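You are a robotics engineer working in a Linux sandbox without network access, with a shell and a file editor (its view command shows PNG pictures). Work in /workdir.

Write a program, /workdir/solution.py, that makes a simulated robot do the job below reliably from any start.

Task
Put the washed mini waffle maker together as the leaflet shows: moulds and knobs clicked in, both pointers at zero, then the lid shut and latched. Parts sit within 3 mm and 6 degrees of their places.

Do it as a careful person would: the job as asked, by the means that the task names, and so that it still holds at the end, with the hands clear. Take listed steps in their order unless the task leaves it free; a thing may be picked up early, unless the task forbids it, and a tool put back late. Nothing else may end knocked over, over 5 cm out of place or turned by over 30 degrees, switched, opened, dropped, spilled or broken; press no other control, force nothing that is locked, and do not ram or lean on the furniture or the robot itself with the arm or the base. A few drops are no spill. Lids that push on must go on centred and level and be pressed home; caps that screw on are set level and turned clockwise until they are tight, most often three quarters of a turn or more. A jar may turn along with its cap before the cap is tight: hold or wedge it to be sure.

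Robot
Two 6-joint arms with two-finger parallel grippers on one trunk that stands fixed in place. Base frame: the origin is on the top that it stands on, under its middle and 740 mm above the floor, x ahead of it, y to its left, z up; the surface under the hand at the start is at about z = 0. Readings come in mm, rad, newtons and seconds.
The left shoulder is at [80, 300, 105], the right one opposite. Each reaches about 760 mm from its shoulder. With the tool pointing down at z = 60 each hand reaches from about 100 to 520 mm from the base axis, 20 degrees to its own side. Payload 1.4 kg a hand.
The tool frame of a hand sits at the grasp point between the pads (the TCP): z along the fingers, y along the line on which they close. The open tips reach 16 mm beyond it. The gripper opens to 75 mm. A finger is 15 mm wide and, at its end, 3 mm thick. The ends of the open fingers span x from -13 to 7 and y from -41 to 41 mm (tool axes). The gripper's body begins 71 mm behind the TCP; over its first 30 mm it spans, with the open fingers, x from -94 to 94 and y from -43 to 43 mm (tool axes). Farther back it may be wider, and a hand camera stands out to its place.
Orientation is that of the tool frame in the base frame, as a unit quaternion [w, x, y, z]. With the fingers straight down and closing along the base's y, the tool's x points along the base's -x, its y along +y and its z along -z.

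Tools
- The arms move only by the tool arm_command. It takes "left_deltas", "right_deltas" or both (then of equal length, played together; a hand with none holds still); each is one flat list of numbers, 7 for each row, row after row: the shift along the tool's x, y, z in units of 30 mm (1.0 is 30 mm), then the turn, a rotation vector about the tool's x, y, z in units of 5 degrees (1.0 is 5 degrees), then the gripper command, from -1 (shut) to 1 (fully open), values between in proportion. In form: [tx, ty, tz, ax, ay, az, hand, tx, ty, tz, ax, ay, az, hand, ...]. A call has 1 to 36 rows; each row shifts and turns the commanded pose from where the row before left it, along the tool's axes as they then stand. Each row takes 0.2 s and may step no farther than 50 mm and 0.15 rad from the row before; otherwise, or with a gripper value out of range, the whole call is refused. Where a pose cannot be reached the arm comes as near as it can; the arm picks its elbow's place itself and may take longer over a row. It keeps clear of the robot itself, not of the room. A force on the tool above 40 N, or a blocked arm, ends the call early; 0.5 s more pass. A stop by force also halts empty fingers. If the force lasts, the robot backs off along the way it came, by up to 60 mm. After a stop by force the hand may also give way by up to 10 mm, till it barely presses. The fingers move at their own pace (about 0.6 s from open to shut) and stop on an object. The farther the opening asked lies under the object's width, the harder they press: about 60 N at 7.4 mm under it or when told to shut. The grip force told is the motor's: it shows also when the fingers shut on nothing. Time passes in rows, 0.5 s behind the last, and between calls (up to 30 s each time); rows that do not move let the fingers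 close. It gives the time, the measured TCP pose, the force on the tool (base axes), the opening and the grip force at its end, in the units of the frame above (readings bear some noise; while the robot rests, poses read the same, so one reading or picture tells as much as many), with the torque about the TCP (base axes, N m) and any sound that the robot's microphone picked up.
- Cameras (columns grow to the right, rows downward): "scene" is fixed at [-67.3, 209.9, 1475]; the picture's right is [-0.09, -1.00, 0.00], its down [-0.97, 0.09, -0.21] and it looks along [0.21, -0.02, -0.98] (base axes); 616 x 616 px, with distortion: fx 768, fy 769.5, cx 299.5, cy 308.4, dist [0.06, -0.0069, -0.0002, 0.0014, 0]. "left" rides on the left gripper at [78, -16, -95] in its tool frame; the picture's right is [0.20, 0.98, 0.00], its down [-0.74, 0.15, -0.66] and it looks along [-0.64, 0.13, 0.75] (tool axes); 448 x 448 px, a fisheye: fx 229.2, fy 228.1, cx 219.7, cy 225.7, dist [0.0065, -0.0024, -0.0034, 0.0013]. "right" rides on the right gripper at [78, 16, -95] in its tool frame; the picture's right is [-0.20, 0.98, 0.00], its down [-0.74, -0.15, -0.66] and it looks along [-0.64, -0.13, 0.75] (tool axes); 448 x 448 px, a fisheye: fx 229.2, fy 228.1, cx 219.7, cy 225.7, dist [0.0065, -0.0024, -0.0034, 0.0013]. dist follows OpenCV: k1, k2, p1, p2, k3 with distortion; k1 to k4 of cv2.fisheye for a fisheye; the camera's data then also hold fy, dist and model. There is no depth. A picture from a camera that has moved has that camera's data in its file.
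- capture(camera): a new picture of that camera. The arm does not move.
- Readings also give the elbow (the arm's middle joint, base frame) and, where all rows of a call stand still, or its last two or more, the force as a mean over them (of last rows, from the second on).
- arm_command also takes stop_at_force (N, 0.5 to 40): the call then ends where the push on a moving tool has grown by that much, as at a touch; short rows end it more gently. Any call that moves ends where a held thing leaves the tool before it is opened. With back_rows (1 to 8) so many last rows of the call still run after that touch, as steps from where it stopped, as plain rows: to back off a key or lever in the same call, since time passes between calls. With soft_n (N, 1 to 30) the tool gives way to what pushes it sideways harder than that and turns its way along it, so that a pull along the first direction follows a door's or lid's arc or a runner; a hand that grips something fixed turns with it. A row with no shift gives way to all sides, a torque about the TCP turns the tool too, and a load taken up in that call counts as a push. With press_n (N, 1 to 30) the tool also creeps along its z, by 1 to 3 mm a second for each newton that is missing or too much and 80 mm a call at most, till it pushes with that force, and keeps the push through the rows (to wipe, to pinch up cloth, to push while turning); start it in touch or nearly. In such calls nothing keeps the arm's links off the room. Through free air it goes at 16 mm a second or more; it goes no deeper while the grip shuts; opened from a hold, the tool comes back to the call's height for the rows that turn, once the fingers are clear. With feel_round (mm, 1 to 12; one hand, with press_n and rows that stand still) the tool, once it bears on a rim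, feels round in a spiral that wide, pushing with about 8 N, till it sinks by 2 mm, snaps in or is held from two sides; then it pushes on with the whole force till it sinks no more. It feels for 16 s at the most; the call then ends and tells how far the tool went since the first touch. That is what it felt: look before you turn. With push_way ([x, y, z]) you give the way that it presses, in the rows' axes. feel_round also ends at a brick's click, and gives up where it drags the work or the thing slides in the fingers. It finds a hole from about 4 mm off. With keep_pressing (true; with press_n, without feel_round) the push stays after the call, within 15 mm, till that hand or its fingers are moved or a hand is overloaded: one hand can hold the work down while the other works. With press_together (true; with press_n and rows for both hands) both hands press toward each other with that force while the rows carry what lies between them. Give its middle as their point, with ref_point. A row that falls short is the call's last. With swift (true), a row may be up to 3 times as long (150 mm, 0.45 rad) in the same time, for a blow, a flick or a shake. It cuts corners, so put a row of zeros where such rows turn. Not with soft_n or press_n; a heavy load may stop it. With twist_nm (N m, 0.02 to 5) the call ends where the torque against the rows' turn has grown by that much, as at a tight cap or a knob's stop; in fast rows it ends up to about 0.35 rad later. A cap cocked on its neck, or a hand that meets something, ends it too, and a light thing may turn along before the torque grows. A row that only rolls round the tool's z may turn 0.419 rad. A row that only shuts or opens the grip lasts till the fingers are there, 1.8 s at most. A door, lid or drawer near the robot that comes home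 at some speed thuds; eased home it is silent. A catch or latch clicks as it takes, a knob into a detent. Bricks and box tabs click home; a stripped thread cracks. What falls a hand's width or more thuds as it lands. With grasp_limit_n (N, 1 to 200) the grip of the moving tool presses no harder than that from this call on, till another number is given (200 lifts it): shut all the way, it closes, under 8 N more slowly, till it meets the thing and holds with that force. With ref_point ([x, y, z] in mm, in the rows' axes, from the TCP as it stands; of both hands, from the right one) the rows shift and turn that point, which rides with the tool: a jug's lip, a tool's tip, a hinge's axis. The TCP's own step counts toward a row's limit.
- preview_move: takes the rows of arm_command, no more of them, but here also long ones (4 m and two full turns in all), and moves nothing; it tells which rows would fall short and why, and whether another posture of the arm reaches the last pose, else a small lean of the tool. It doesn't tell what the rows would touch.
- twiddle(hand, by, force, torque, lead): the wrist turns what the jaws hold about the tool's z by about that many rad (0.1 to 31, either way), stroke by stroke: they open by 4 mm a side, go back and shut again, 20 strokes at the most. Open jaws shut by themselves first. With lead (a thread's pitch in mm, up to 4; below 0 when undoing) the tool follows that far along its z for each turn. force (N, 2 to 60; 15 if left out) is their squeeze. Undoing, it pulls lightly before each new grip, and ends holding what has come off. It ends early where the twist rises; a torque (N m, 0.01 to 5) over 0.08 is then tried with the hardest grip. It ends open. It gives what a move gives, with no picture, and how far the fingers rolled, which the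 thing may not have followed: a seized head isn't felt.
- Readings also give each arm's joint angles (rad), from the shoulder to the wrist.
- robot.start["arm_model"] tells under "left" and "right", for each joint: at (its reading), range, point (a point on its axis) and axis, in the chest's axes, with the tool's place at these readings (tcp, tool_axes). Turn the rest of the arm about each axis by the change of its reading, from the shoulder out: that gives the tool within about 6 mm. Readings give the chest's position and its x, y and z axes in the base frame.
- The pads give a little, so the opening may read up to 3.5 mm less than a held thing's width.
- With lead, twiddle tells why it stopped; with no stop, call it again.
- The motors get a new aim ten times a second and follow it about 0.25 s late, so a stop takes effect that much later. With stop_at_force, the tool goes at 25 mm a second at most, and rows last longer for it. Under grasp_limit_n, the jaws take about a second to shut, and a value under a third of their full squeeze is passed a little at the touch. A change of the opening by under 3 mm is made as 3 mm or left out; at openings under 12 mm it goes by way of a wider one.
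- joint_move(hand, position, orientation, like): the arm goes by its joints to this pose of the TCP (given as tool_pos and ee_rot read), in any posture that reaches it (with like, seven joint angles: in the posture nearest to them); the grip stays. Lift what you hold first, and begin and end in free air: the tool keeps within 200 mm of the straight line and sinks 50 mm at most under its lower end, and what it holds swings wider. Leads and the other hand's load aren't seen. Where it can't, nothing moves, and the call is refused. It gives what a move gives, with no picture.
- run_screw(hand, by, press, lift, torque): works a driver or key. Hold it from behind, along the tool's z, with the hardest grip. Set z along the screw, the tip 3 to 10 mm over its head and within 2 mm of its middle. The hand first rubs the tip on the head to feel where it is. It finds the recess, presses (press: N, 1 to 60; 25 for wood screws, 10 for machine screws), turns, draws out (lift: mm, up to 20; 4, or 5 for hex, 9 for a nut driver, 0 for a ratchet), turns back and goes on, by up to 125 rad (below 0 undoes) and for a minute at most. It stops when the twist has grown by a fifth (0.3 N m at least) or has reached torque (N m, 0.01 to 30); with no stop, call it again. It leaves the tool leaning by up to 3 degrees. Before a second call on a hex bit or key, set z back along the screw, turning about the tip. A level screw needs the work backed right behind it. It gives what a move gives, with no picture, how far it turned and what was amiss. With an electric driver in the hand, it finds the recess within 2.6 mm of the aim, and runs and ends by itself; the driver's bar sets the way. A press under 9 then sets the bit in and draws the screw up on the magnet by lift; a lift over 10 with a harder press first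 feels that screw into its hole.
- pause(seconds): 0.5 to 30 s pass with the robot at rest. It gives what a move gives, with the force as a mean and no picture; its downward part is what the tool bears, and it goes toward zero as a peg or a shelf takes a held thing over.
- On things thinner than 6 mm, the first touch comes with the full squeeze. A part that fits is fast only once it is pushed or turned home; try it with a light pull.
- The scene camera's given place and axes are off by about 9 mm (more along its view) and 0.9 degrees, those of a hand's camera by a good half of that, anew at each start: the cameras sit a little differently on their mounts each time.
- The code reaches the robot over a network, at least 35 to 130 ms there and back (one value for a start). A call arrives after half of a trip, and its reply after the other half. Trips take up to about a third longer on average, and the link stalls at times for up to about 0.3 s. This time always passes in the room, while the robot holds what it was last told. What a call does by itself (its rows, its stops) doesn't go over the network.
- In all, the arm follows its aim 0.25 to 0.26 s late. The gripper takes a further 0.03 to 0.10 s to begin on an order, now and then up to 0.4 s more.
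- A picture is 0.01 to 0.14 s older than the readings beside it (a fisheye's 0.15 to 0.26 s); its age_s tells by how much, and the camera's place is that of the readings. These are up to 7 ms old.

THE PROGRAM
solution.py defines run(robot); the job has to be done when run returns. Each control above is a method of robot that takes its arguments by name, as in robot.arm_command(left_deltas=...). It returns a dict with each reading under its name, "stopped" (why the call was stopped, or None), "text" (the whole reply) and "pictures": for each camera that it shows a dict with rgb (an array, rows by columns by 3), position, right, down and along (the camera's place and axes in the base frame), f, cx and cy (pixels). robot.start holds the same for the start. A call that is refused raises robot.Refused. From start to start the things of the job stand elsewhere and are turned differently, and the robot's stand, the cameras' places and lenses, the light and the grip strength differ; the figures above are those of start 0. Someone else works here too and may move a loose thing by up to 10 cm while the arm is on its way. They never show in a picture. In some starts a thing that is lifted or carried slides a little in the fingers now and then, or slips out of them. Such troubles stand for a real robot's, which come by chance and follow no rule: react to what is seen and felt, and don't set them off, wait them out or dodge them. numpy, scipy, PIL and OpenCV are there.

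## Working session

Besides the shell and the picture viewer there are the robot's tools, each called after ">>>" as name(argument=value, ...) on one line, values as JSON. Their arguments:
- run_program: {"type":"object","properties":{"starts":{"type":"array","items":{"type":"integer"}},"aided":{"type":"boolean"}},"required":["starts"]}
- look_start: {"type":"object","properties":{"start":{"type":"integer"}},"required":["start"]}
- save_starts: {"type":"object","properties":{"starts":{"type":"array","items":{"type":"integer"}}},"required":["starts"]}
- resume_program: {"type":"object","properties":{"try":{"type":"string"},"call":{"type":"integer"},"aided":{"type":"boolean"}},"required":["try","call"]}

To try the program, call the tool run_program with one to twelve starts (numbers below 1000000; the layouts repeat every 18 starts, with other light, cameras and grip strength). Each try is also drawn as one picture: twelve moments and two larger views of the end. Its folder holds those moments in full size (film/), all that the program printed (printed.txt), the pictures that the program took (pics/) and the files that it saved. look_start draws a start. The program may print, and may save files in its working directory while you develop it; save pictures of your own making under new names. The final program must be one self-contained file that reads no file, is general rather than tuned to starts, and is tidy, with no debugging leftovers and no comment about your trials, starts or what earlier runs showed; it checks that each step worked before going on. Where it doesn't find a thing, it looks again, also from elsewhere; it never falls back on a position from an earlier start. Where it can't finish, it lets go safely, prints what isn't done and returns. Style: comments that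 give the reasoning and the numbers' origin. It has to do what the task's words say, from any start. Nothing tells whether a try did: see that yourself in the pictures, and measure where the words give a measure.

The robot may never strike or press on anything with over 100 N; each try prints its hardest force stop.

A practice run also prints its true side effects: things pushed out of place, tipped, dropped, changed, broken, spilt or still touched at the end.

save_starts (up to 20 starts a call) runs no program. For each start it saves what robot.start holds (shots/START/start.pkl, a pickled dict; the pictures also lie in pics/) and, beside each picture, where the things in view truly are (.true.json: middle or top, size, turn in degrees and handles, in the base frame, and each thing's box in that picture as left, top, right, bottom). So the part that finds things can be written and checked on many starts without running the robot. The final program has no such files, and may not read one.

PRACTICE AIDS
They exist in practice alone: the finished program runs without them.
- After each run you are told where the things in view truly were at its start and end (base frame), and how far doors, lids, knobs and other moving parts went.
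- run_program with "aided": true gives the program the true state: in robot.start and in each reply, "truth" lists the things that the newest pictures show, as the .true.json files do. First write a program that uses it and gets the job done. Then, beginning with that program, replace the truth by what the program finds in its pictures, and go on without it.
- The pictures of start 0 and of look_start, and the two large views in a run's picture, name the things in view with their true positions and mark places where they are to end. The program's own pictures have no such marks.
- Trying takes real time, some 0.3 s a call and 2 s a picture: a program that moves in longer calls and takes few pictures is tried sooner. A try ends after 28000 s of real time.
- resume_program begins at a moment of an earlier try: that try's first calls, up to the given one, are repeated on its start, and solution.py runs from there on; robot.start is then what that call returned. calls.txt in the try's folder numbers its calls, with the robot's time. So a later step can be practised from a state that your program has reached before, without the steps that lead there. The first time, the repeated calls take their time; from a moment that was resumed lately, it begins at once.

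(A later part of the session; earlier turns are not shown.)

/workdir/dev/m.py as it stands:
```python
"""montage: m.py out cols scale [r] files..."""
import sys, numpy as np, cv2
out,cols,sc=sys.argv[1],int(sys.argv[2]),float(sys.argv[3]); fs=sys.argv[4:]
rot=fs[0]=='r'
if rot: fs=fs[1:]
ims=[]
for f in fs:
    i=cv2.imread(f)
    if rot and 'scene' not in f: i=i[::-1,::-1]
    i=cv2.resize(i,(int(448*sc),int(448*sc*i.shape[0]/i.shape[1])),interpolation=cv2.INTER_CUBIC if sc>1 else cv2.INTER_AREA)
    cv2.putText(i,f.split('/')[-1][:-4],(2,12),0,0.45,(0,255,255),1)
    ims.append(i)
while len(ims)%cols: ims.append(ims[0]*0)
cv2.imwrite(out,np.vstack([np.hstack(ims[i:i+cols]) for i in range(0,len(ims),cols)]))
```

View /workdir/v/a.png

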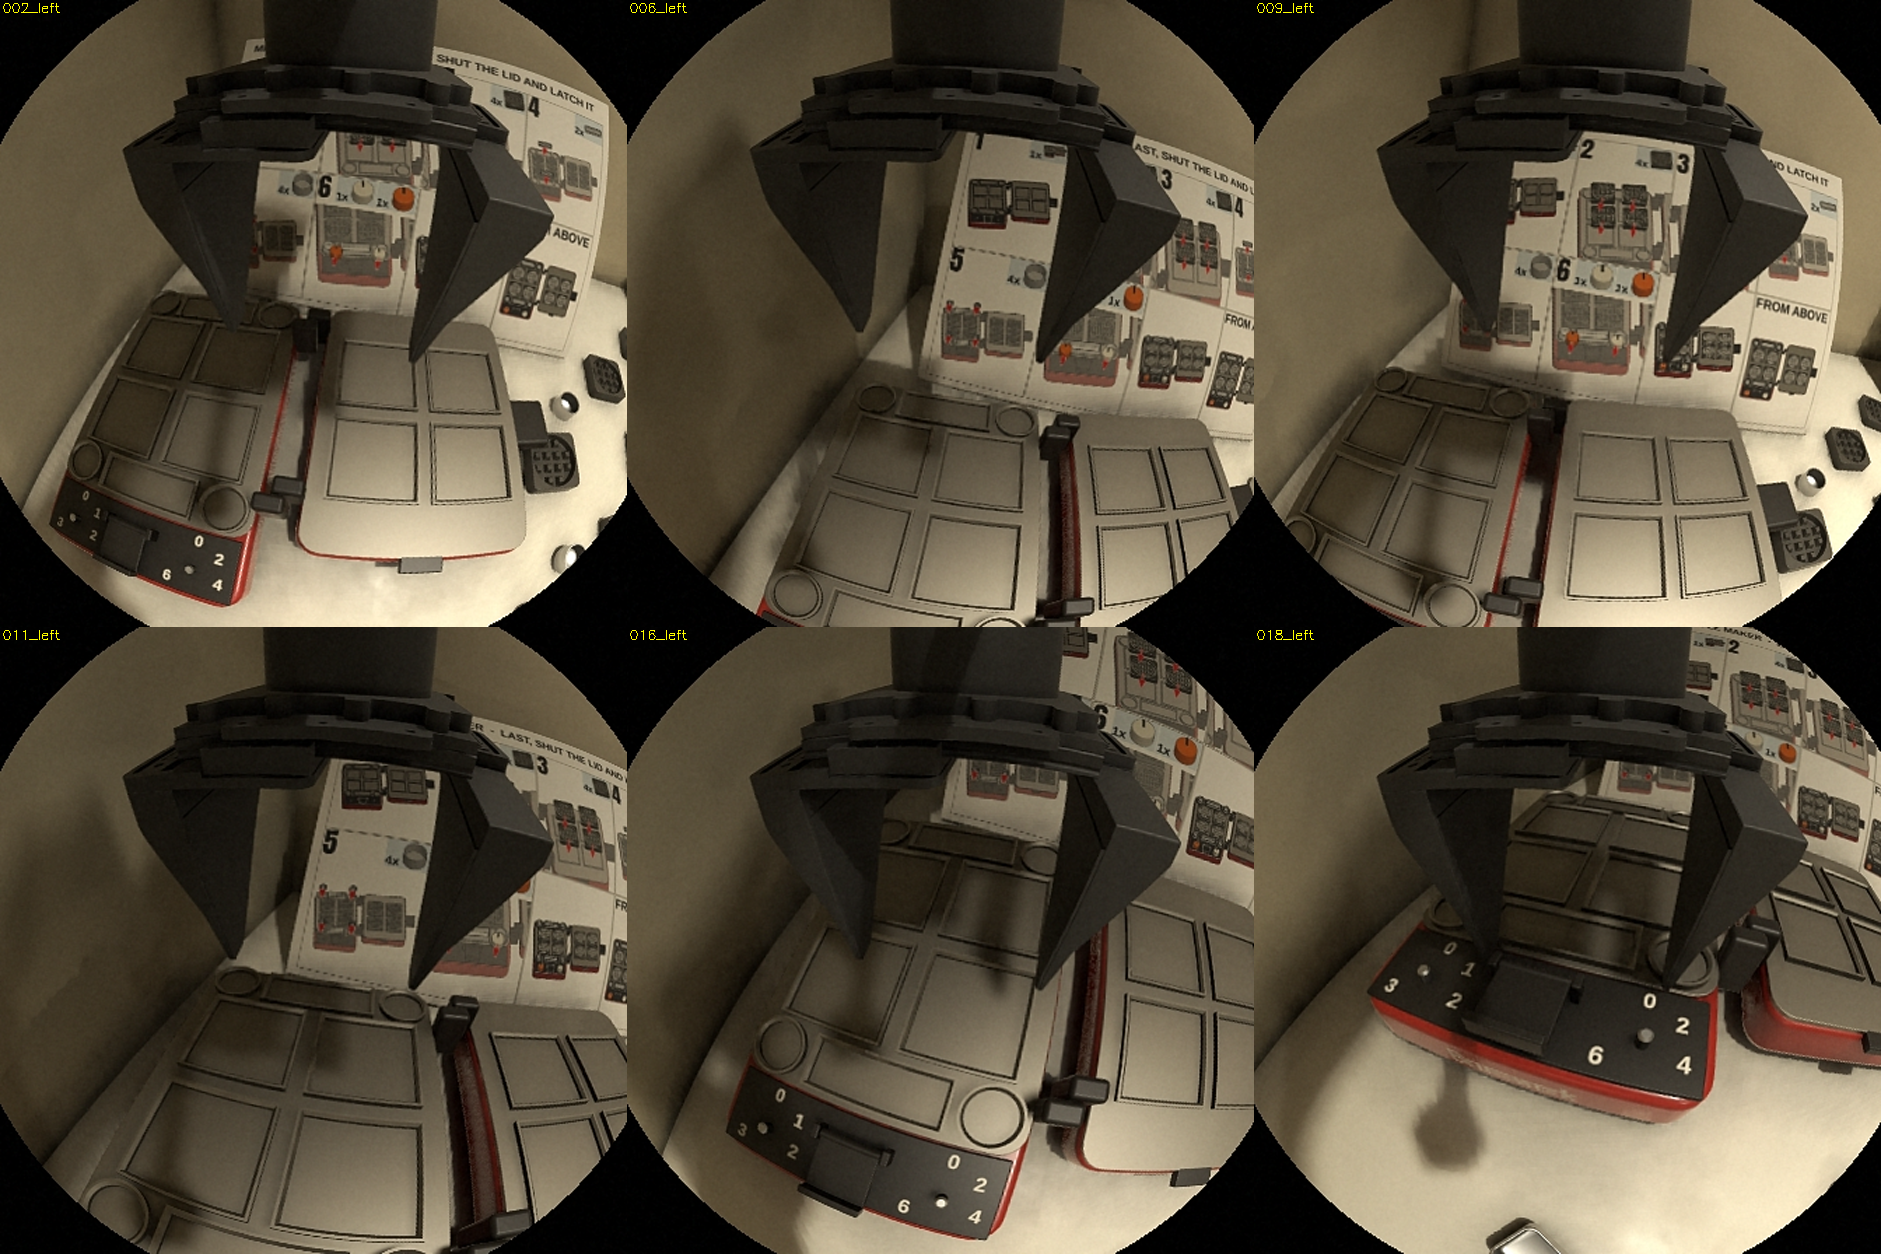

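```bash
cd /workdir; cat > dev/kin.py <<'E'
import numpy as np, cv2
from scipy.spatial.transform import Rotation as Ro
DOWN=np.diag([-1.,1,-1])
def rot(v):
    return cv2.Rodrigues(np.asarray(v,float).reshape(3,1))[0]
def logr(R):
    return Ro.from_matrix(R).as_rotvec()
def rz(d): return rot([0,0,np.radians(d)])
def ry(d): return rot([0,np.radians(d),0])
def rx(d): return rot([np.radians(d),0,0])
def T(R=np.eye(3),p=(0,0,0)):
    M=np.eye(4);M[:3,:3]=R;M[:3,3]=p;return M
def inv(M): return T(M[:3,:3].T,-M[:3,:3].T@M[:3,3])
def pose(r,h):
    w,x,y,z=r[h+'_ee_rot']
    return T(Ro.from_quat([x,y,z,w]).as_matrix(),r[h+'_tool_pos'])
def ori(yaw,pitch,roll=0):
    return rz(yaw)@ry(-pitch)@DOWN@rz(roll)
J=[0,1,3,4,5,6]
class Kin:
    def __init__(s,start,h):
        m=start['arm_model'][h]
        s.at=np.array(m['at'])[J]; s.lim=np.array(m['range'])[J]
        c=np.array([0,0,105.])
        s.pt=np.array(m['point'])[J]+c; s.ax=np.array(m['axis'])[J]; s.ax/=np.linalg.norm(s.ax,axis=1)[:,None]
        u,_,vt=np.linalg.svd(np.array(m['tool_axes']).T)
        s.M=T(u@vt,np.array(m['tcp'])+c)
    def fk(s,q,jac=False):
        R=np.eye(3);p=np.zeros(3);A=np.zeros((6,3));P=np.zeros((6,3))
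        for i in range(6):
            A[i]=R@s.ax[i];P[i]=R@s.pt[i]+p
            R=R@rot(s.ax[i]*(q[i]-s.at[i]));p=P[i]-R@s.pt[i]
        M=T(R,p)@s.M
        if jac: return M,np.vstack([np.cross(A,M[:3,3]-P).T,A.T]),P
        return M
    def ik(s,M,q0=None):
        q=s.at.copy() if q0 is None else np.array(q0,float)
        W=np.array([1,1,1,200,200,200.])
        for it in range(40):
            F,Jm,_=s.fk(q,True)
            e=np.r_[M[:3,3]-F[:3,3],cv2.Rodrigues(M[:3,:3]@F[:3,:3].T)[0].ravel()]*W
            if np.abs(e).max()<0.01: return q
            Jw=Jm*W[:,None]
            d=np.linalg.solve(Jw.T@Jw+4*np.eye(6),Jw.T@e)
            q=q+d*min(1,0.4/np.abs(d).max())
            q[2]=max(q[2],0.3)
        return None
    def ok(s,q,m=0.04): return q is not None and (q>s.lim[:,0]+m).all() and (q<s.lim[:,1]-m).all()
def rows(M0,M1,g,step=30,ast=0.12):
    p0,R0,p1,R1=M0[:3,3],M0[:3,:3],M1[:3,3],M1[:3,:3]
    rv=logr(R0.T@R1)
    n=max(1,int(np.ceil(max(np.linalg.norm(p1-p0)/step,np.linalg.norm(rv)/ast))))
    out=[];R=R0
    for i in range(n):
        out+=list(R.T@(p1-p0)/n/30)+list(np.degrees(rv)/n/5)+[g]
        R=R@rot(rv/n)
    return [float(v) for v in out]
def quat(R):
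    x,y,z,w=Ro.from_matrix(R).as_quat(); return [float(w),float(x),float(y),float(z)]
def campose(p):
    u,_,vt=np.linalg.svd(np.array([p['right'],p['down'],p['along']]).T)
    return T(u@vt,p['position'])
E
cat > dev/t1.py <<'E'
import pickle,sys; sys.path.insert(0,'dev')
from kin import *
np.set_printoptions(precision=3,suppress=True,linewidth=160)
st=pickle.load(open('shots/1/start.pkl','rb')); K=Kin(st,'left')
for r,c in pickle.load(open('runs/003_start1/log.pkl','rb')):
    q=np.array(r['left_joint angles'])[J]; F=K.fk(q); M=pose(r,'left')
    X=inv(M)@campose(c['pictures']['left'])
    print(F[:3,3]-M[:3,3],np.degrees(logr(F[:3,:3].T@M[:3,:3])),X[:3,3],np.degrees(logr(X[:3,:3])))
# reach: least pitch vs radius and height
for z in (15,45,80,120,160,200,250):
    o=[]
    for r in range(80,760,40):
        g=[p for p in range(-40,91,5) if K.ok(K.ik(T(ori(0,p),[60+r,300,z])),0.06)]
        o.append(f'{r}:{min(g)}..{max(g)}' if g else f'{r}:-')
    print(z,' '.join(o))
for s in range(0,18,3):
    st=pickle.load(open(f'shots/{s}/start.pkl','rb'))
    print(inv(pose(st,'left'))@campose(st['pictures']['left'])[:,3],st['pictures']['left']['cx'],st['pictures']['left']['dist'],st['arm_model']['left']['point'][0])
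E
python3 dev/t1.py
```

```text
[ 0.106 -0.084 -0.348] [0.037 0.01  0.038] [ 78.822 -16.046 -95.788] [-34.316 -27.856  74.877]
[ 0.08   0.113 -0.443] [-0.073 -0.046  0.042] [ 78.385 -15.918 -95.542] [-34.32  -27.963  74.714]
[ 0.063 -0.48  -0.254] [-0.103 -0.081  0.021] [ 77.38  -15.175 -95.018] [-34.337 -28.58   74.942]
[-0.702  0.267  0.056] [ 0.064 -0.086 -0.002] [ 78.363 -16.85  -95.787] [-34.573 -27.717  74.573]
[ 0.181 -0.282  0.383] [-0.037  0.052 -0.144] [ 77.279 -14.669 -94.659] [-34.394 -28.652  75.073]
[-0.486 -0.359 -0.026] [ 0.085  0.03  -0.066] [ 78.356 -17.139 -95.462] [-34.7   -27.775  74.507]
[-0.056 -0.289 -0.084] [-0.085 -0.019 -0.076] [ 78.873 -15.878 -95.796] [-34.24  -27.932  74.831]
[-0.243 -0.006  0.2  ] [ 0.035 -0.038 -0.032] [ 78.196 -15.305 -95.426] [-34.301 -28.23   74.968]
[-0.521 -0.026  0.056] [ 0.055 -0.065  0.095] [ 78.549 -15.875 -95.529] [-34.399 -27.929  74.771]
[0.024 0.025 0.377] [0.014 0.097 0.041] [ 78.495 -16.921 -95.836] [-34.377 -27.911  74.627]
15 80:-40..30 120:-40..40 160:-40..45 200:-40..50 240:-35..50 280:-30..60 320:-20..65 360:-15..75 400:-10..80 440:0..80 480:5..85 520:15..85 560:25..90 600:35..90 640:40..90 680:50..90 720:65..90
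45 80:-40..35 120:-40..45 160:-40..50 200:-35..55 240:-30..60 280:-20..65 320:-15..70 360:-10..80 400:-5..80 440:0..85 480:10..85 520:15..90 560:25..90 600:35..90 640:45..90 680:55..90 720:65..90
80 80:-35..40 120:-30..45 160:-30..55 200:-25..65 240:-20..65 280:-15..70 320:-10..75 360:-5..85 400:0..85 440:5..90 480:10..90 520:20..90 560:30..90 600:40..90 640:45..90 680:55..90 720:65..90
120 80:0..45 120:-10..50 160:-10..60 200:-10..70 240:-10..80 280:-5..80 320:-5..85 360:0..90 400:5..90 440:10..90 480:15..90 520:25..90 560:35..90 600:40..90 640:50..90 680:60..90 720:70..90
160 80:25..55 120:10..60 160:5..65 200:0..75 240:0..90 280:5..90 320:5..90 360:10..90 400:10..90 440:15..90 480:25..90 520:30..90 560:40..90 600:45..90 640:55..90 680:65..90 720:75..90
200 80:40..60 120:25..65 160:15..75 200:15..80 240:10..90 280:10..90 320:15..90 360:15..90 400:20..90 440:25..90 480:30..90 520:35..90 560:45..90 600:50..90 640:60..90 680:70..90 720:80..90
250 80:50..70 120:40..75 160:30..80 200:25..90 240:25..90 280:25..90 320:25..90 360:25..90 400:30..90 440:30..90 480:35..90 520:45..90 560:50..90 600:60..90 640:65..90 680:75..90 720:85..90
[ 78.21  -16.396 -95.673   1.   ] 219.7 [ 0.006 -0.002 -0.003  0.001] [60.0, 300.0, -40.9]
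[ 78.129 -15.78  -95.625   1.   ] 219.7 [ 0.006 -0.002 -0.003  0.001] [60.0, 300.0, -40.9]
[ 77.528 -16.786 -95.547   1.   ] 219.7 [ 0.006 -0.002 -0.003  0.001] [60.0, 300.0, -40.9]
[ 77.539 -17.089 -95.796   1.   ] 219.7 [ 0.006 -0.002 -0.003  0.001] [60.0, 300.0, -40.9]
[ 77.914 -15.141 -95.581   1.   ] 219.7 [ 0.006 -0.002 -0.003  0.001] [60.0, 300.0, -40.9]
[ 77.127 -16.024 -95.24    1.   ] 219.7 [ 0.006 -0.002 -0.003  0.001] [60.0, 300.0, -40.9]
```

```bash
cd /workdir; cat > solution.py <<'E'
import sys,time,pickle; sys.path.insert(0,'/workdir/dev')
from kin import *
np.set_printoptions(precision=3,suppress=True,linewidth=160)
def run(robot):
    s=robot.start; K=Kin(s,'left'); log=[]
    C=T(ori(0,10),[380,300,150])
    r=robot.joint_move(hand='left',position=list(C[:3,3]),orientation=quat(C[:3,:3])); print(r['text'][-400:])
    print(robot.preview_move(left_deltas=[0.1,0,0,0,0,0,1])['text'])
    def go(M,pic=True,g=1.0):
        nonlocal C
        q=K.ik(M)
        if not K.ok(q): print('skip',M[:3,3],q); return
        r=robot.arm_command(left_deltas=rows(C,M,g)); C=M
        print(M[:3,3],(np.array(r['left_joint angles'])[J]-q)*1000,pose(r,'left')[:3,3]-M[:3,3],r['stopped'],'reach' in r['text'])
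        c=robot.capture(camera='left') if pic else None
        log.append((M,r,c))
    for p,y,pit in [((450,400,230),5,35),((480,400,200),5,45),((500,400,260),5,55),((480,280,260),5,55),((480,280,200),5,45),((480,200,200),5,45),((480,200,260),5,55),
        ((400,400,160),8,15),((460,400,130),8,15),((400,400,110),8,5),((340,400,110),8,5),((280,380,110),8,0),((280,330,100),8,0),((280,420,100),8,0),((330,300,120),-20,0),((380,220,110),8,0),((440,220,110),8,10),((330,220,110),8,0),((330,150,110),30,0),((400,100,100),50,10),((330,480,120),-40,0)]:
        go(T(ori(y,pit),p))
    pickle.dump(log,open('log.pkl','wb'))
E
```

```text
(no output)
```

>>> run_program(starts=[1])

```text
start 1: the program ran to its end; ended at 34 s after 44 calls; force stops 0; side effects: none; picture: runs/004_start1/film.png
truly, at the start (base frame, mm): mini waffle maker middle [385.0, 391.0, 28.0], turned -82.0 degrees; drip trough middle [183.0, 321.0, 8.0], turned -114.0 degrees; drip trough middle [144.0, 179.0, 8.0], turned -58.0 degrees; corner cup middle [246.0, 198.0, 8.0], turned -52.0 degrees; corner cup middle [215.0, 124.0, 8.0], turned -80.0 degrees; corner cup middle [330.0, 63.0, 8.0], turned -72.0 degrees; corner cup middle [481.0, 59.0, 8.0], turned -103.0 degrees; mini mould middle [157.0, -10.0, 7.0], turned -73.0 degrees; mini mould middle [254.0, -66.0, 7.0], turned -101.0 degrees; mini mould middle [338.0, -6.0, 7.0], turned -92.0 degrees; mini mould middle [343.0, -83.0, 7.0], turned -83.0 degrees; mini mould middle [420.0, 85.0, 7.0], turned -85.0 degrees; mini mould middle [431.0, -62.0, 7.0], turned -97.0 degrees; mini mould middle [527.0, -16.0, 7.0], turned -94.0 degrees; mini mould middle [591.0, -110.0, 7.0], turned -110.0 degrees; heat knob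 middle [166.0, 90.0, 9.0], turned -110.0 degrees
truly, at the end (base frame, mm): mini waffle maker middle [385.0, 391.0, 28.0], turned -82.0 degrees; drip trough middle [183.0, 321.0, 8.0], turned -114.0 degrees; drip trough middle [144.0, 179.0, 8.0], turned -58.0 degrees; corner cup middle [246.0, 198.0, 8.0], turned -52.0 degrees; corner cup middle [215.0, 124.0, 8.0], turned -80.0 degrees; corner cup middle [330.0, 63.0, 8.0], turned -72.0 degrees; corner cup middle [481.0, 59.0, 8.0], turned -103.0 degrees; mini mould middle [157.0, -10.0, 7.0], turned -73.0 degrees; mini mould middle [254.0, -66.0, 7.0], turned -101.0 degrees; mini mould middle [338.0, -6.0, 7.0], turned -92.0 degrees; mini mould middle [343.0, -83.0, 7.0], turned -83.0 degrees; mini mould middle [420.0, 85.0, 7.0], turned -85.0 degrees; mini mould middle [431.0, -62.0, 7.0], turned -97.0 degrees; mini mould middle [527.0, -16.0, 7.0], turned -94.0 degrees; mini mould middle [591.0, -110.0, 7.0], turned -110.0 degrees; heat knob middle [166.0, 90.0, 9.0], turned -110.0 degrees
_tool_pos: [399.1, -292.9, 122.6]
right_ee_rot: [-0.004, -0.008, 1.0, 0.011]
right_wrist_force: [0.5, -0.4, -0.4]
right_ft_torque: [0.0, -0.04, 0.0]
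right_gripper_width: 75.0
right_finger_force: 0.1
right_joint angles: [0.01, 0.445, 0.0, 1.29, 1.415, 1.548, -0.005]
right_elbow: [194.1, -298.0, 343.0]
chest position: [0.3, -0.1, 105.1]
chest axes: [[1.0, 0.0, 0.0], [0.0, 1.0, 0.0], [0.0, 0.0, 1.0]]
every row is in reach
[450. 400. 230.] [ 1.15   7.928 17.083 36.706 25.848 17.824] [-10.    0.2 -12.1] None False
[480. 400. 200.] [ -3.752  35.64  -12.923  69.785  21.271 -12.884] [ -9.9   3.1 -18.9] None False
[500. 400. 260.] [ -4.32   21.148  27.444  22.15   16.77  -21.759] [ -5.2   4.7 -23.7] None False
[480. 280. 260.] [ -2.531  17.902  -3.479   9.111 -34.213 -25.633] [ 1.2 -3.7 -7.3] None False
[480. 280. 200.] [  6.776 -21.238  -4.63  -21.44    9.691 -15.418] [ 2.7 -0.6 14. ] None False
[480. 200. 200.] [ -0.548 -26.613  22.61  -25.9   -26.913 -24.588] [-1.8 -2.5  5.1] None False
[480. 200. 260.] [ -3.558  23.619   9.914  21.875 -22.517  15.19 ] [ -1.6  -2.1 -17.2] None False
[400. 400. 160.] [  8.317 -15.305  15.796 -29.855  26.077  35.771] [3.  0.7 1. ] None False
[460. 400. 130.] [ -9.843 -23.419  27.258  18.092   8.503 -15.029] [-11.5   3.1   2.3] None False
[400. 400. 110.] [  3.924  26.215 -15.531 -14.688  -6.009  14.8  ] [ 7.8 -1.  -5.6] None False
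[340. 400. 110.] [ 12.87   19.718 -13.998  32.581  -1.715  27.565] [-2.8 -6.3 -1.4] None False
[280. 380. 110.] [  6.864  21.95  -10.965 -22.461 -15.767  17.249] [ 9.1 -2.1 -3.6] None False
[280. 330. 100.] [ -3.702  16.984  -4.937  13.472 -15.767 -29.317] [-2.  -1.1 -1.8] None False
[280. 420. 100.] [  3.324 -18.83   24.25   12.106  -8.767  35.71 ] [-7.1 -7.8 -0.2] None False
[330. 300. 120.] [ -4.287 -24.603  23.906 -26.776 -15.767   2.79 ] [ 0.5 -1.6  0. ] None False
[380. 220. 110.] [ -5.355 -13.563  19.447 -28.371 -13.765 -41.97 ] [ 1.9  0.6 -0.7] None False
[440. 220. 110.] [ -3.17  -25.071  25.468  28.14  -20.849  -7.062] [-13.5   0.4   3.1] None False
[330. 220. 110.] [ -6.239  12.115  -2.131 -22.471  22.235 -17.854] [ 6.8  4.6 -4. ] None False
[330. 150. 110.] [ -7.569 -17.753  18.499 -20.241  16.243 -46.156] [1.  6.2 0. ] None False
[400. 100. 100.] [ -3.702 -25.596  34.947 -41.405 -25.679 -37.322] [-1.  -2.7  1.4] None False
[330. 480. 120.] [  6.123 -21.784  20.836 -16.511  10.244  53.266] [-2.6 -2.4  1.7] None False
```

```bash
cd /workdir; ls runs/004_start1/pics/*left.png | tr '\n' ' '; python3 dev/m.py v/a.png 3 1.4 r $(ls runs/004_start1/pics/*left.png | sed -n '2,7p')
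```

```text
runs/004_start1/pics/000_left.png runs/004_start1/pics/004_left.png runs/004_start1/pics/006_left.png runs/004_start1/pics/009_left.png runs/004_start1/pics/011_left.png runs/004_start1/pics/013_left.png runs/004_start1/pics/015_left.png runs/004_start1/pics/018_left.png runs/004_start1/pics/020_left.png runs/004_start1/pics/022_left.png runs/004_start1/pics/025_left.png runs/004_start1/pics/027_left.png runs/004_start1/pics/029_left.png runs/004_start1/pics/031_left.png runs/004_start1/pics/034_left.png runs/004_start1/pics/036_left.png runs/004_start1/pics/038_left.png runs/004_start1/pics/040_left.png runs/004_start1/pics/043_left.png runs/004_start1/pics/045_left.png runs/004_start1/pics/047_left.png runs/004_start1/pics/050_left.png 
```

View /workdir/v/a.png

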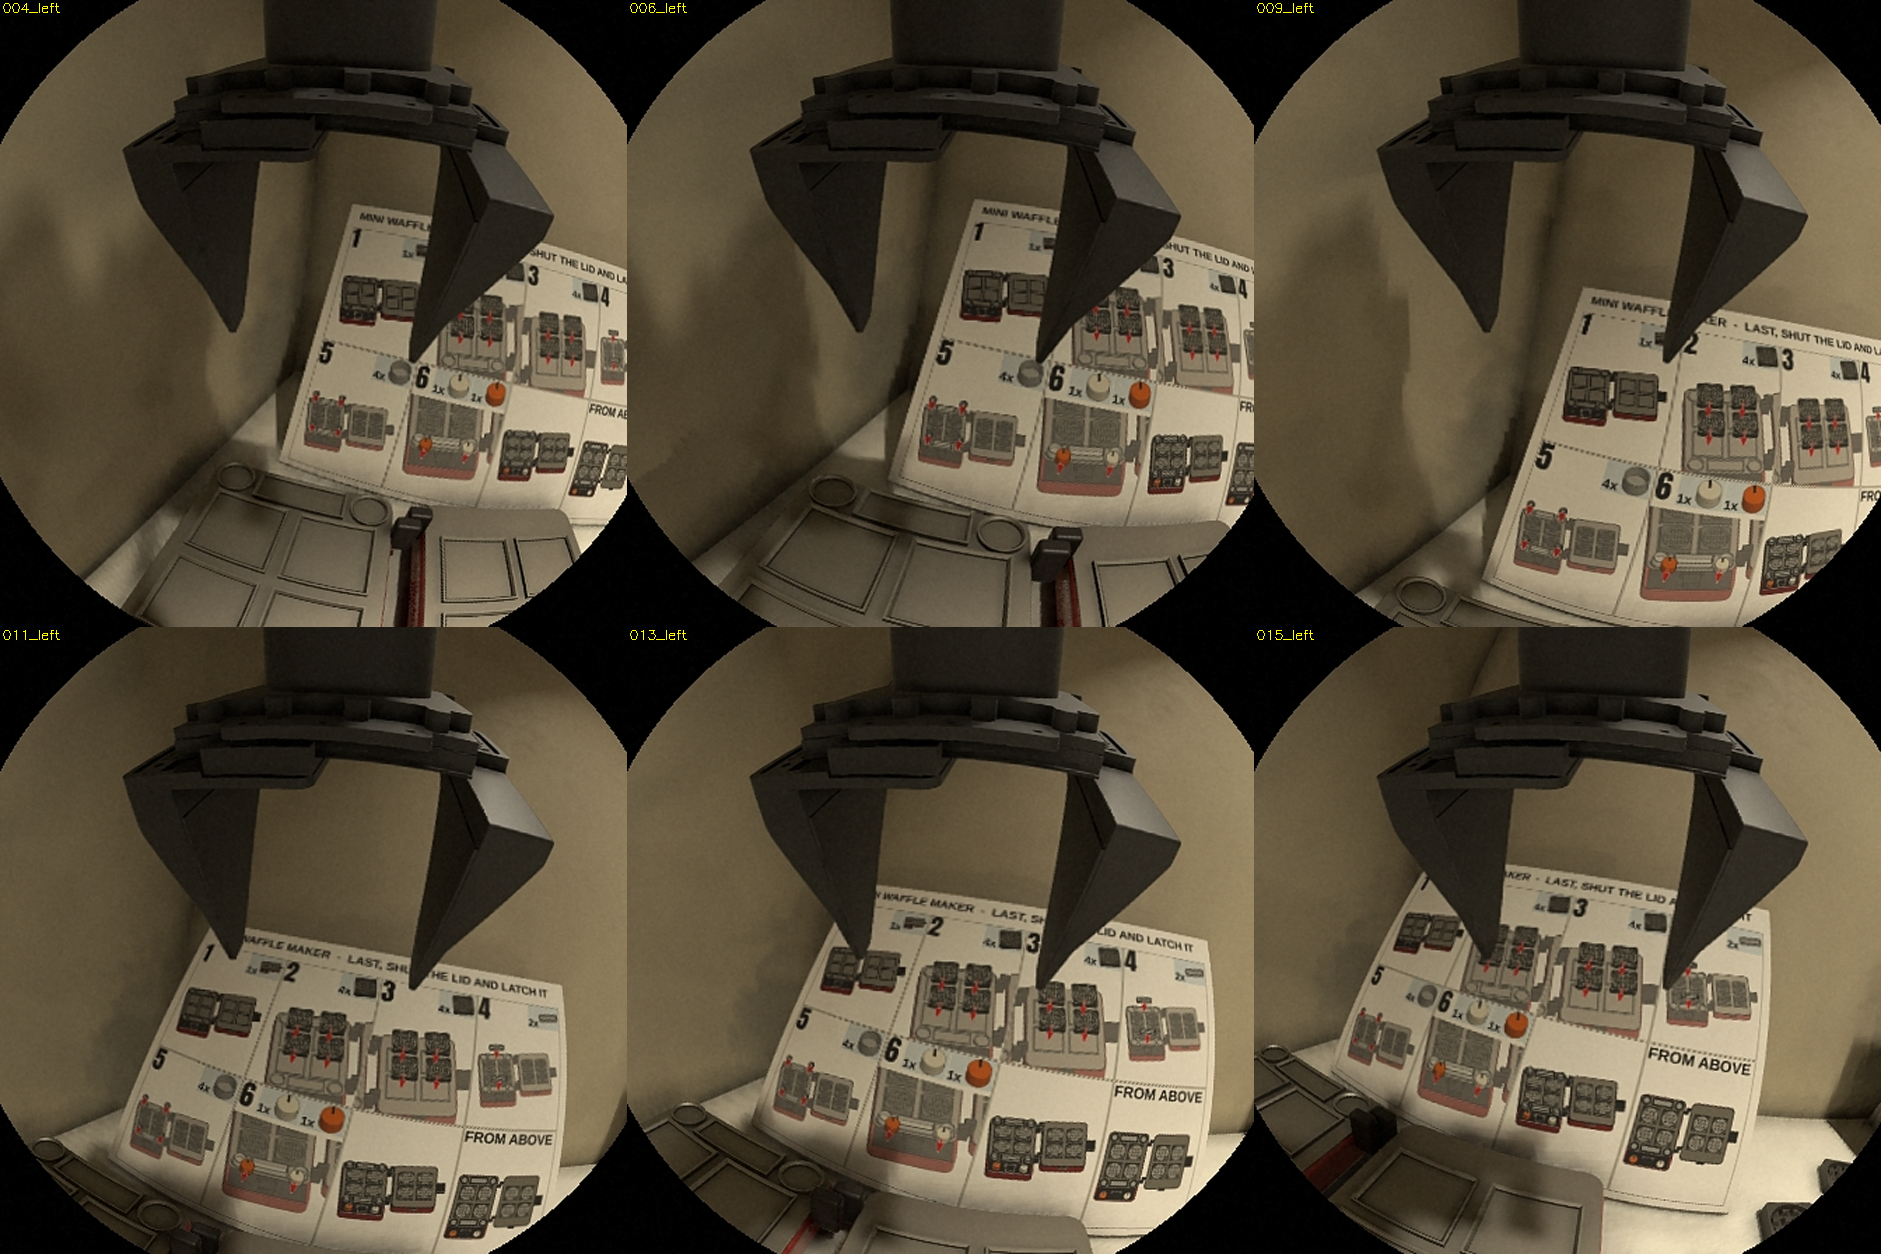

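```bash
cd /workdir; cat > dev/crop.py <<'E'
"""crop.py out cols size file:x,y,halfwidth ... (coords in the 180-degree turned picture, unscaled)"""
import sys, numpy as np, cv2
out,cols,S=sys.argv[1],int(sys.argv[2]),int(sys.argv[3]); ims=[]
for a in sys.argv[4:]:
    f,c=a.split(':'); x,y,h=map(float,c.split(','))
    i=cv2.imread(f)
    if 'scene' not in f and 'film' not in f: i=i[::-1,::-1].copy()
    k=S/(2*h); o=cv2.warpAffine(i,np.array([[k,0,-k*(x-h)],[0,k,-k*(y-h)]]),(S,S),flags=cv2.INTER_CUBIC)
    o=(255*(o/255.)**0.7).astype(np.uint8)
    cv2.putText(o,f.split('/')[-1][:-4],(2,12),0,0.45,(0,255,255),1); ims.append(o)
while len(ims)%cols: ims.append(ims[0]*0)
cv2.imwrite(out,np.vstack([np.hstack(ims[i:i+cols]) for i in range(0,len(ims),cols)]))
E
P=runs/004_start1/pics; python3 dev/crop.py v/b.png 3 500 $P/013_left.png:205,350,55 $P/015_left.png:300,365,45 $P/015_left.png:225,340,45; python3 dev/m.py v/a.png 3 1.4 r $P/0{27,29,31,34,36,43}_left.png
```

```text
(no output)
```

View /workdir/v/b.png

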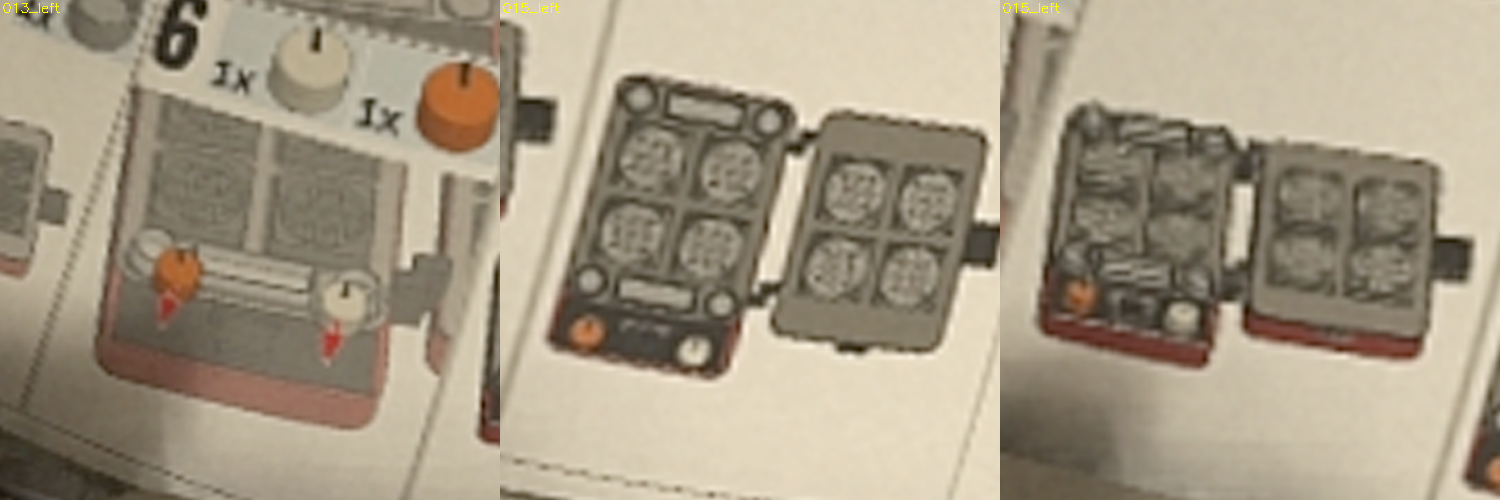

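View /workdir/v/a.png

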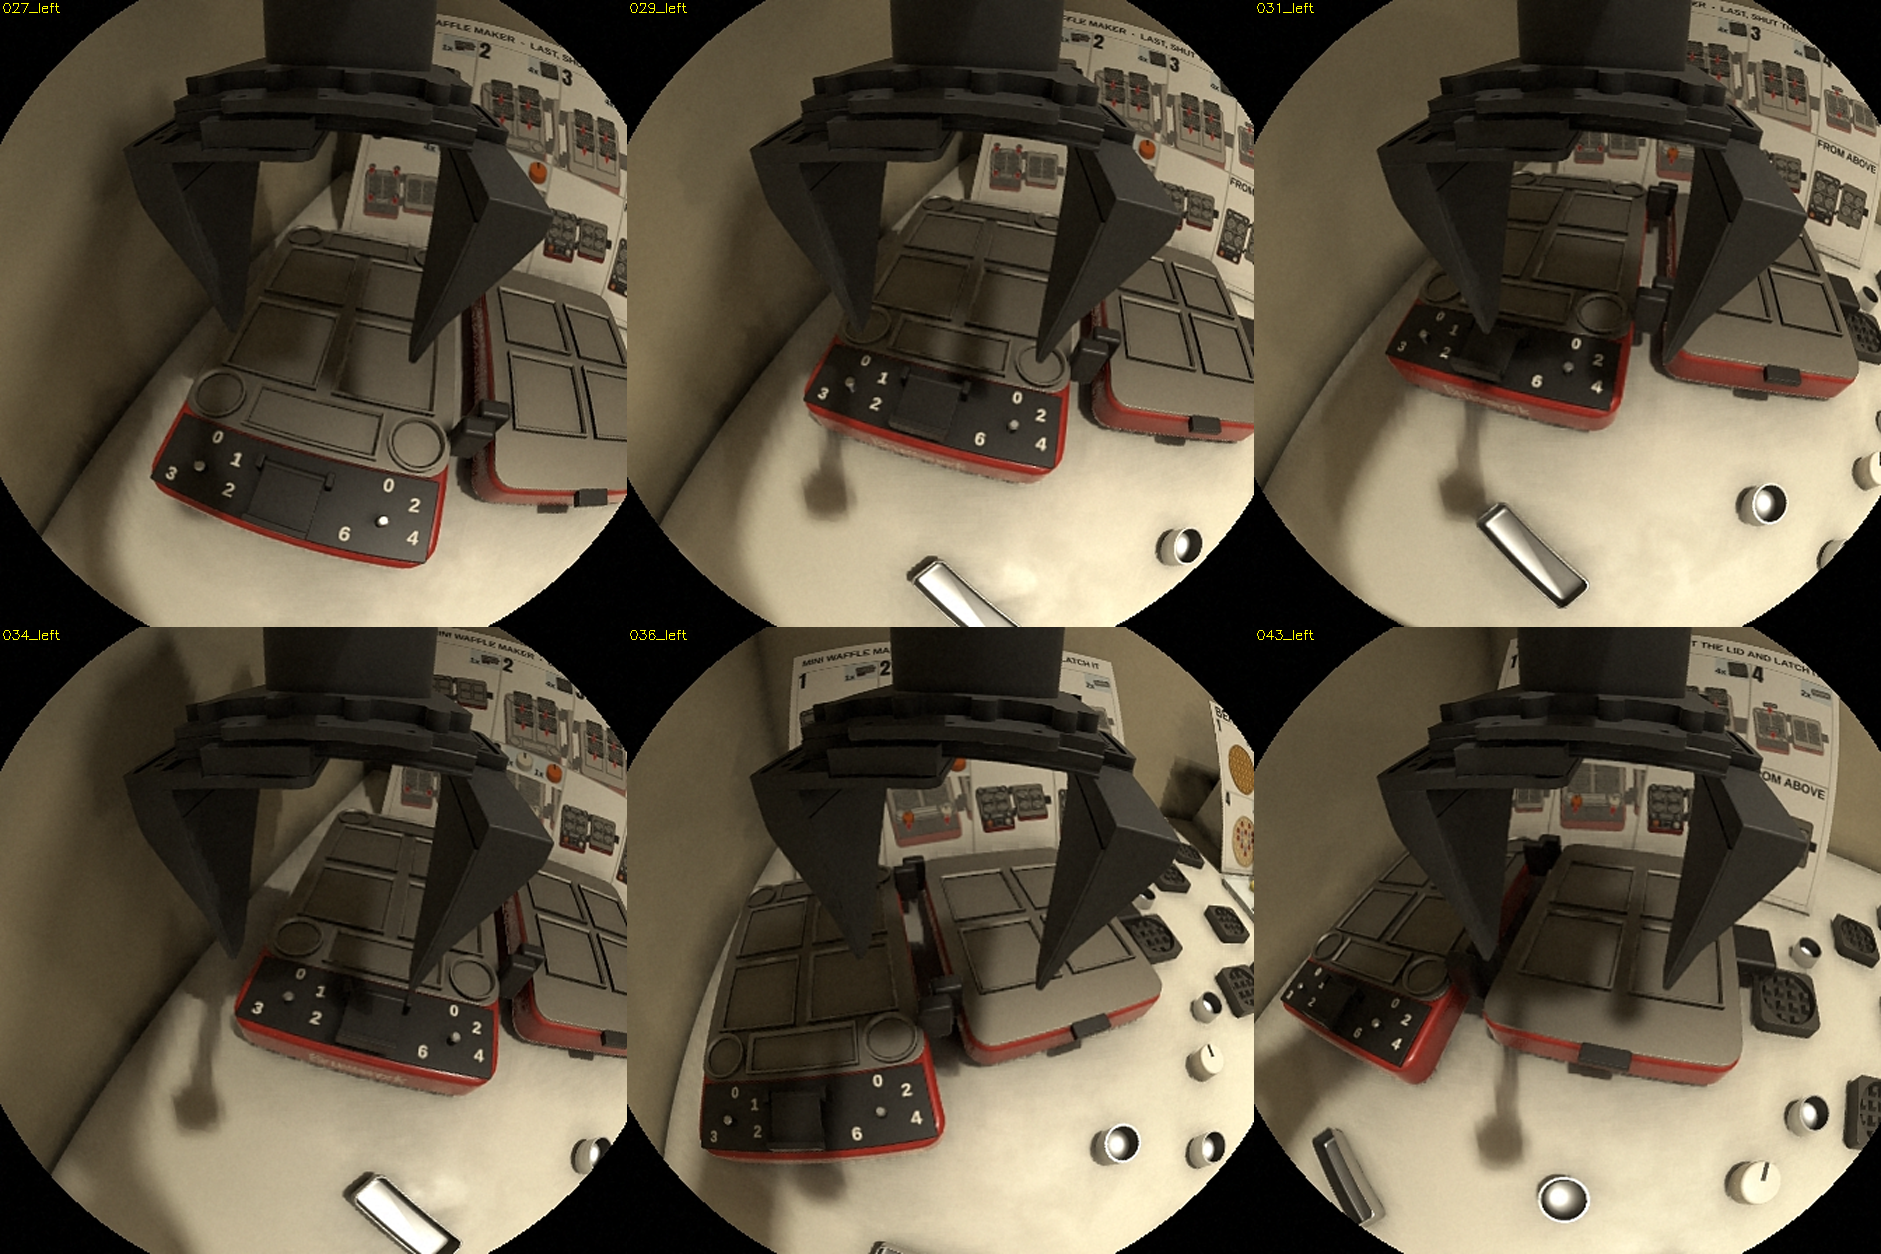

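```bash
cd /workdir; P=runs/004_start1/pics; python3 dev/crop.py v/b.png 3 600 $P/027_left.png:170,320,65 $P/027_left.png:270,350,65 $P/029_left.png:215,285,50  runs/003_start1/pics/016_left.png:170,370,65 $P/040_left.png:230,330,90 $P/043_left.png:370,260,60
```

```text
(no output)
```

View /workdir/v/b.png

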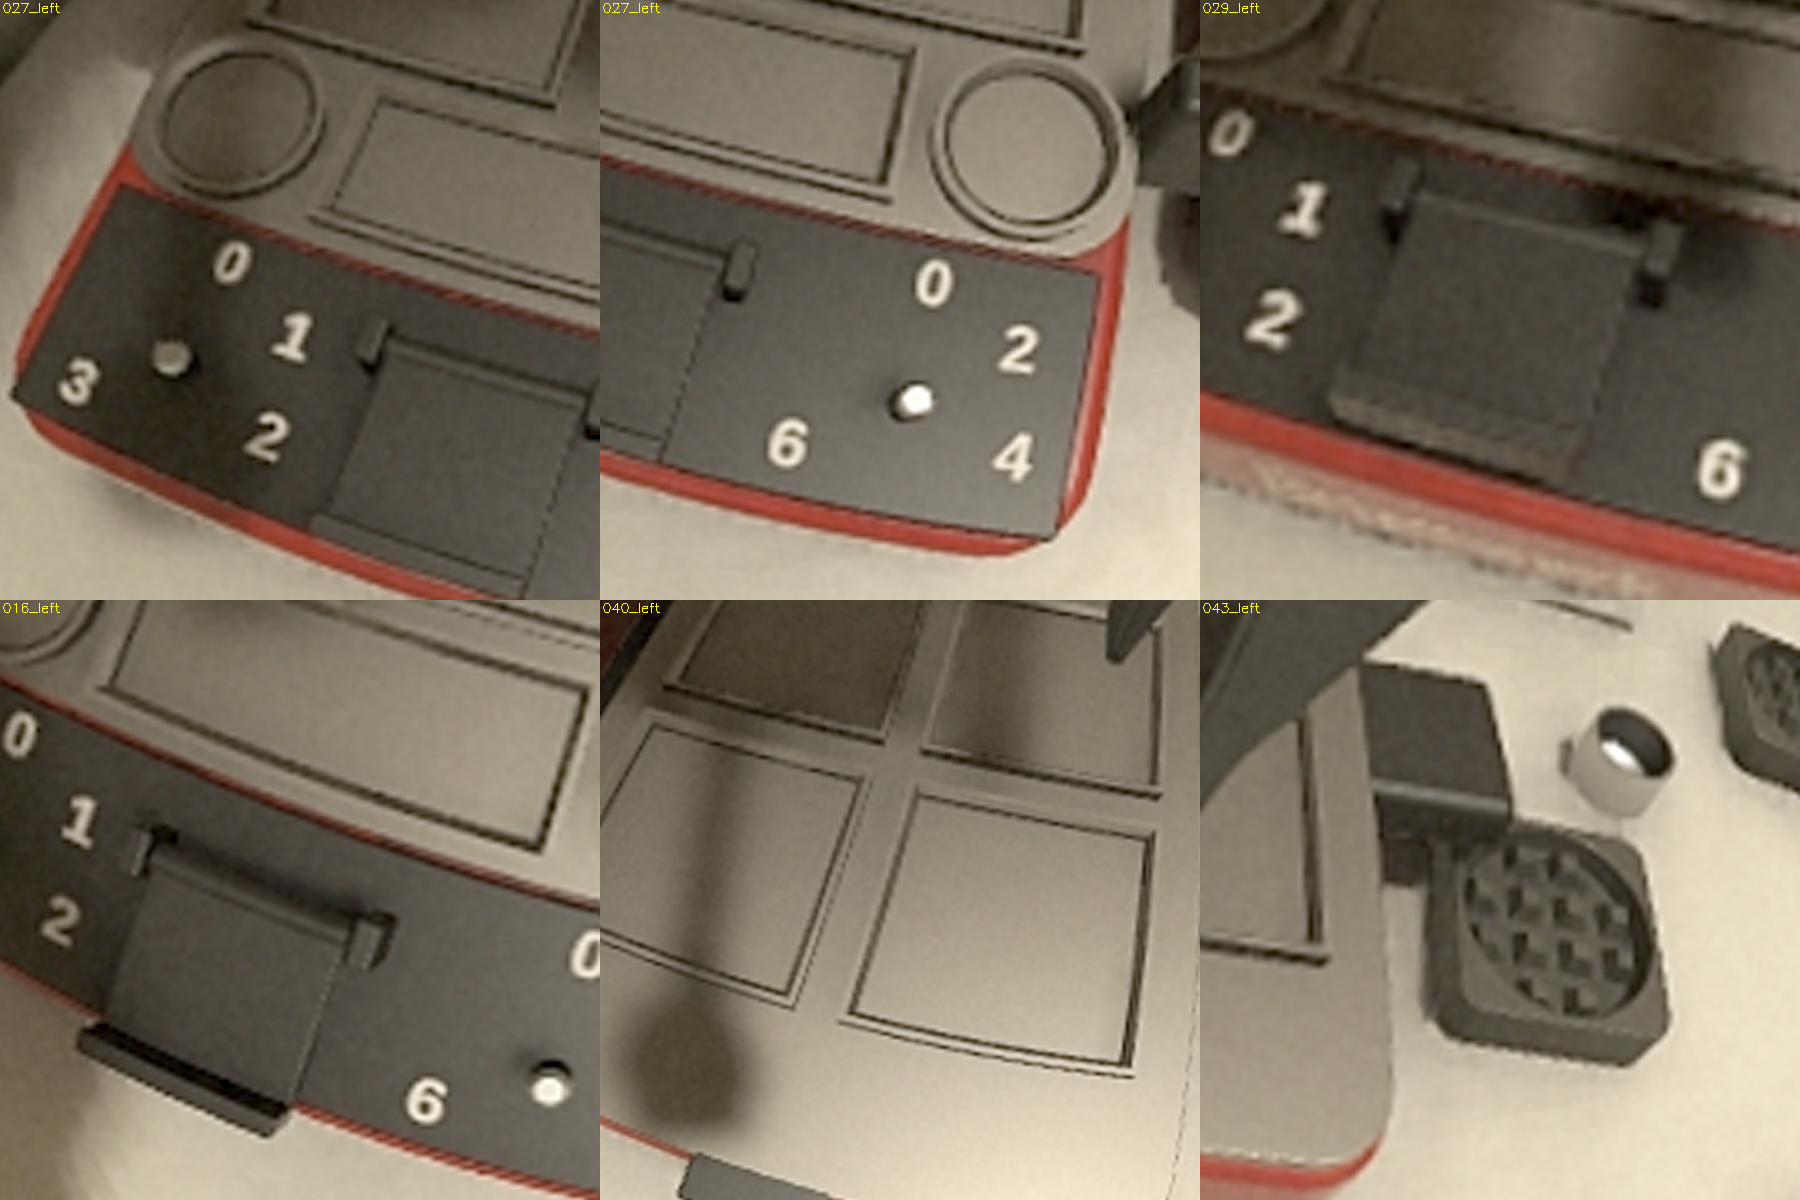

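```bash
cd /workdir; cat > dev/vis.py <<'E'
from kin import *
from scipy.ndimage import map_coordinates
def project(pic,C,P):
    Q=(np.asarray(P,float)-C[:3,3])@C[:3,:3]
    k=pic['dist']
    if pic['model']=='fisheye':
        r=np.hypot(Q[...,0],Q[...,1])+1e-9; th=np.arctan2(r,Q[...,2]); t2=th*th
        s=th*(1+t2*(k[0]+t2*(k[1]+t2*(k[2]+t2*k[3]))))/r
        x,y=Q[...,0]*s,Q[...,1]*s
    else:
        a,b=Q[...,0]/Q[...,2],Q[...,1]/Q[...,2]; r2=a*a+b*b; s=1+r2*(k[0]+r2*(k[1]+r2*k[4]))
        x,y=a*s+2*k[2]*a*b+k[3]*(r2+2*a*a),b*s+k[2]*(r2+2*b*b)+2*k[3]*a*b
    return np.stack([pic['f']*x+pic['cx'],pic['fy']*y+pic['cy']],-1)
def ray(pic,C,uv):
    uv=np.asarray(uv,float); x=(uv[...,0]-pic['cx'])/pic['f'];y=(uv[...,1]-pic['cy'])/pic['fy']; k=pic['dist']
    if pic['model']=='fisheye':
        d=np.hypot(x,y)+1e-9; th=d.copy()
        for _ in range(6):
            t2=th*th; th=d/(1+t2*(k[0]+t2*(k[1]+t2*(k[2]+t2*k[3]))))
        v=np.stack([x/d*np.sin(th),y/d*np.sin(th),np.cos(th)],-1)
    else:
        p=cv2.undistortPoints(np.stack([x,y],-1).reshape(-1,1,2),np.eye(3),np.array(k)).reshape(uv.shape)
        v=np.concatenate([p,np.ones(p.shape[:-1]+(1,))],-1)
    return v@C[:3,:3].T
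def onplane(pic,C,uv,z):
    v=ray(pic,C,uv); return C[:3,3]+v*((z-C[2,3])/v[...,2:3])
def ortho(pic,C,x0,x1,y0,y1,z,res):
    X,Y=np.meshgrid(np.arange(x1,x0,-res),np.arange(y1,y0,-res),indexing='ij')
    uv=project(pic,C,np.stack([X,Y,np.full_like(X,z)],-1)).astype(np.float32)
    return cv2.remap(pic['rgb'],uv[...,0],uv[...,1],cv2.INTER_CUBIC)
def grid(im,x1,y1,res,step=20):
    im=np.ascontiguousarray((255*(im/255.)**0.7).astype(np.uint8))
    for x in range(int(x1//step*step),int(x1-im.shape[0]*res),-step):
        r=int((x1-x)/res); cv2.line(im,(0,r),(8,r),(0,255,255)); cv2.putText(im,str(x),(10,r+4),0,0.35,(0,255,255))
        for y in range(int(y1//step*step),int(y1-im.shape[1]*res),-step): cv2.circle(im,(int((y1-y)/res),r),1,(0,255,0),-1)
    for y in range(int(y1//step*step),int(y1-im.shape[1]*res),-step):
        c=int((y1-y)/res); cv2.putText(im,str(y),(c-10,12),0,0.35,(0,255,255))
    return im
def save(f,im): cv2.imwrite(f,im[...,::-1])
E
cat > dev/t2.py <<'E'
import pickle,sys; sys.path.insert(0,'dev')
from vis import *
L=pickle.load(open('runs/004_start1/log.pkl','rb'))
W=T(rz(8),[385,391,0]); o=[]
for i in (7,9):
    p=L[i][2]['pictures']['left']
    o.append(grid(ortho(p,inv(W)@campose(p),-150,150,-290,110,30,0.45),150,110,0.45))
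save('v/a.png',np.hstack(o))
E
python3 dev/t2.py
```

```text
(no output)
```

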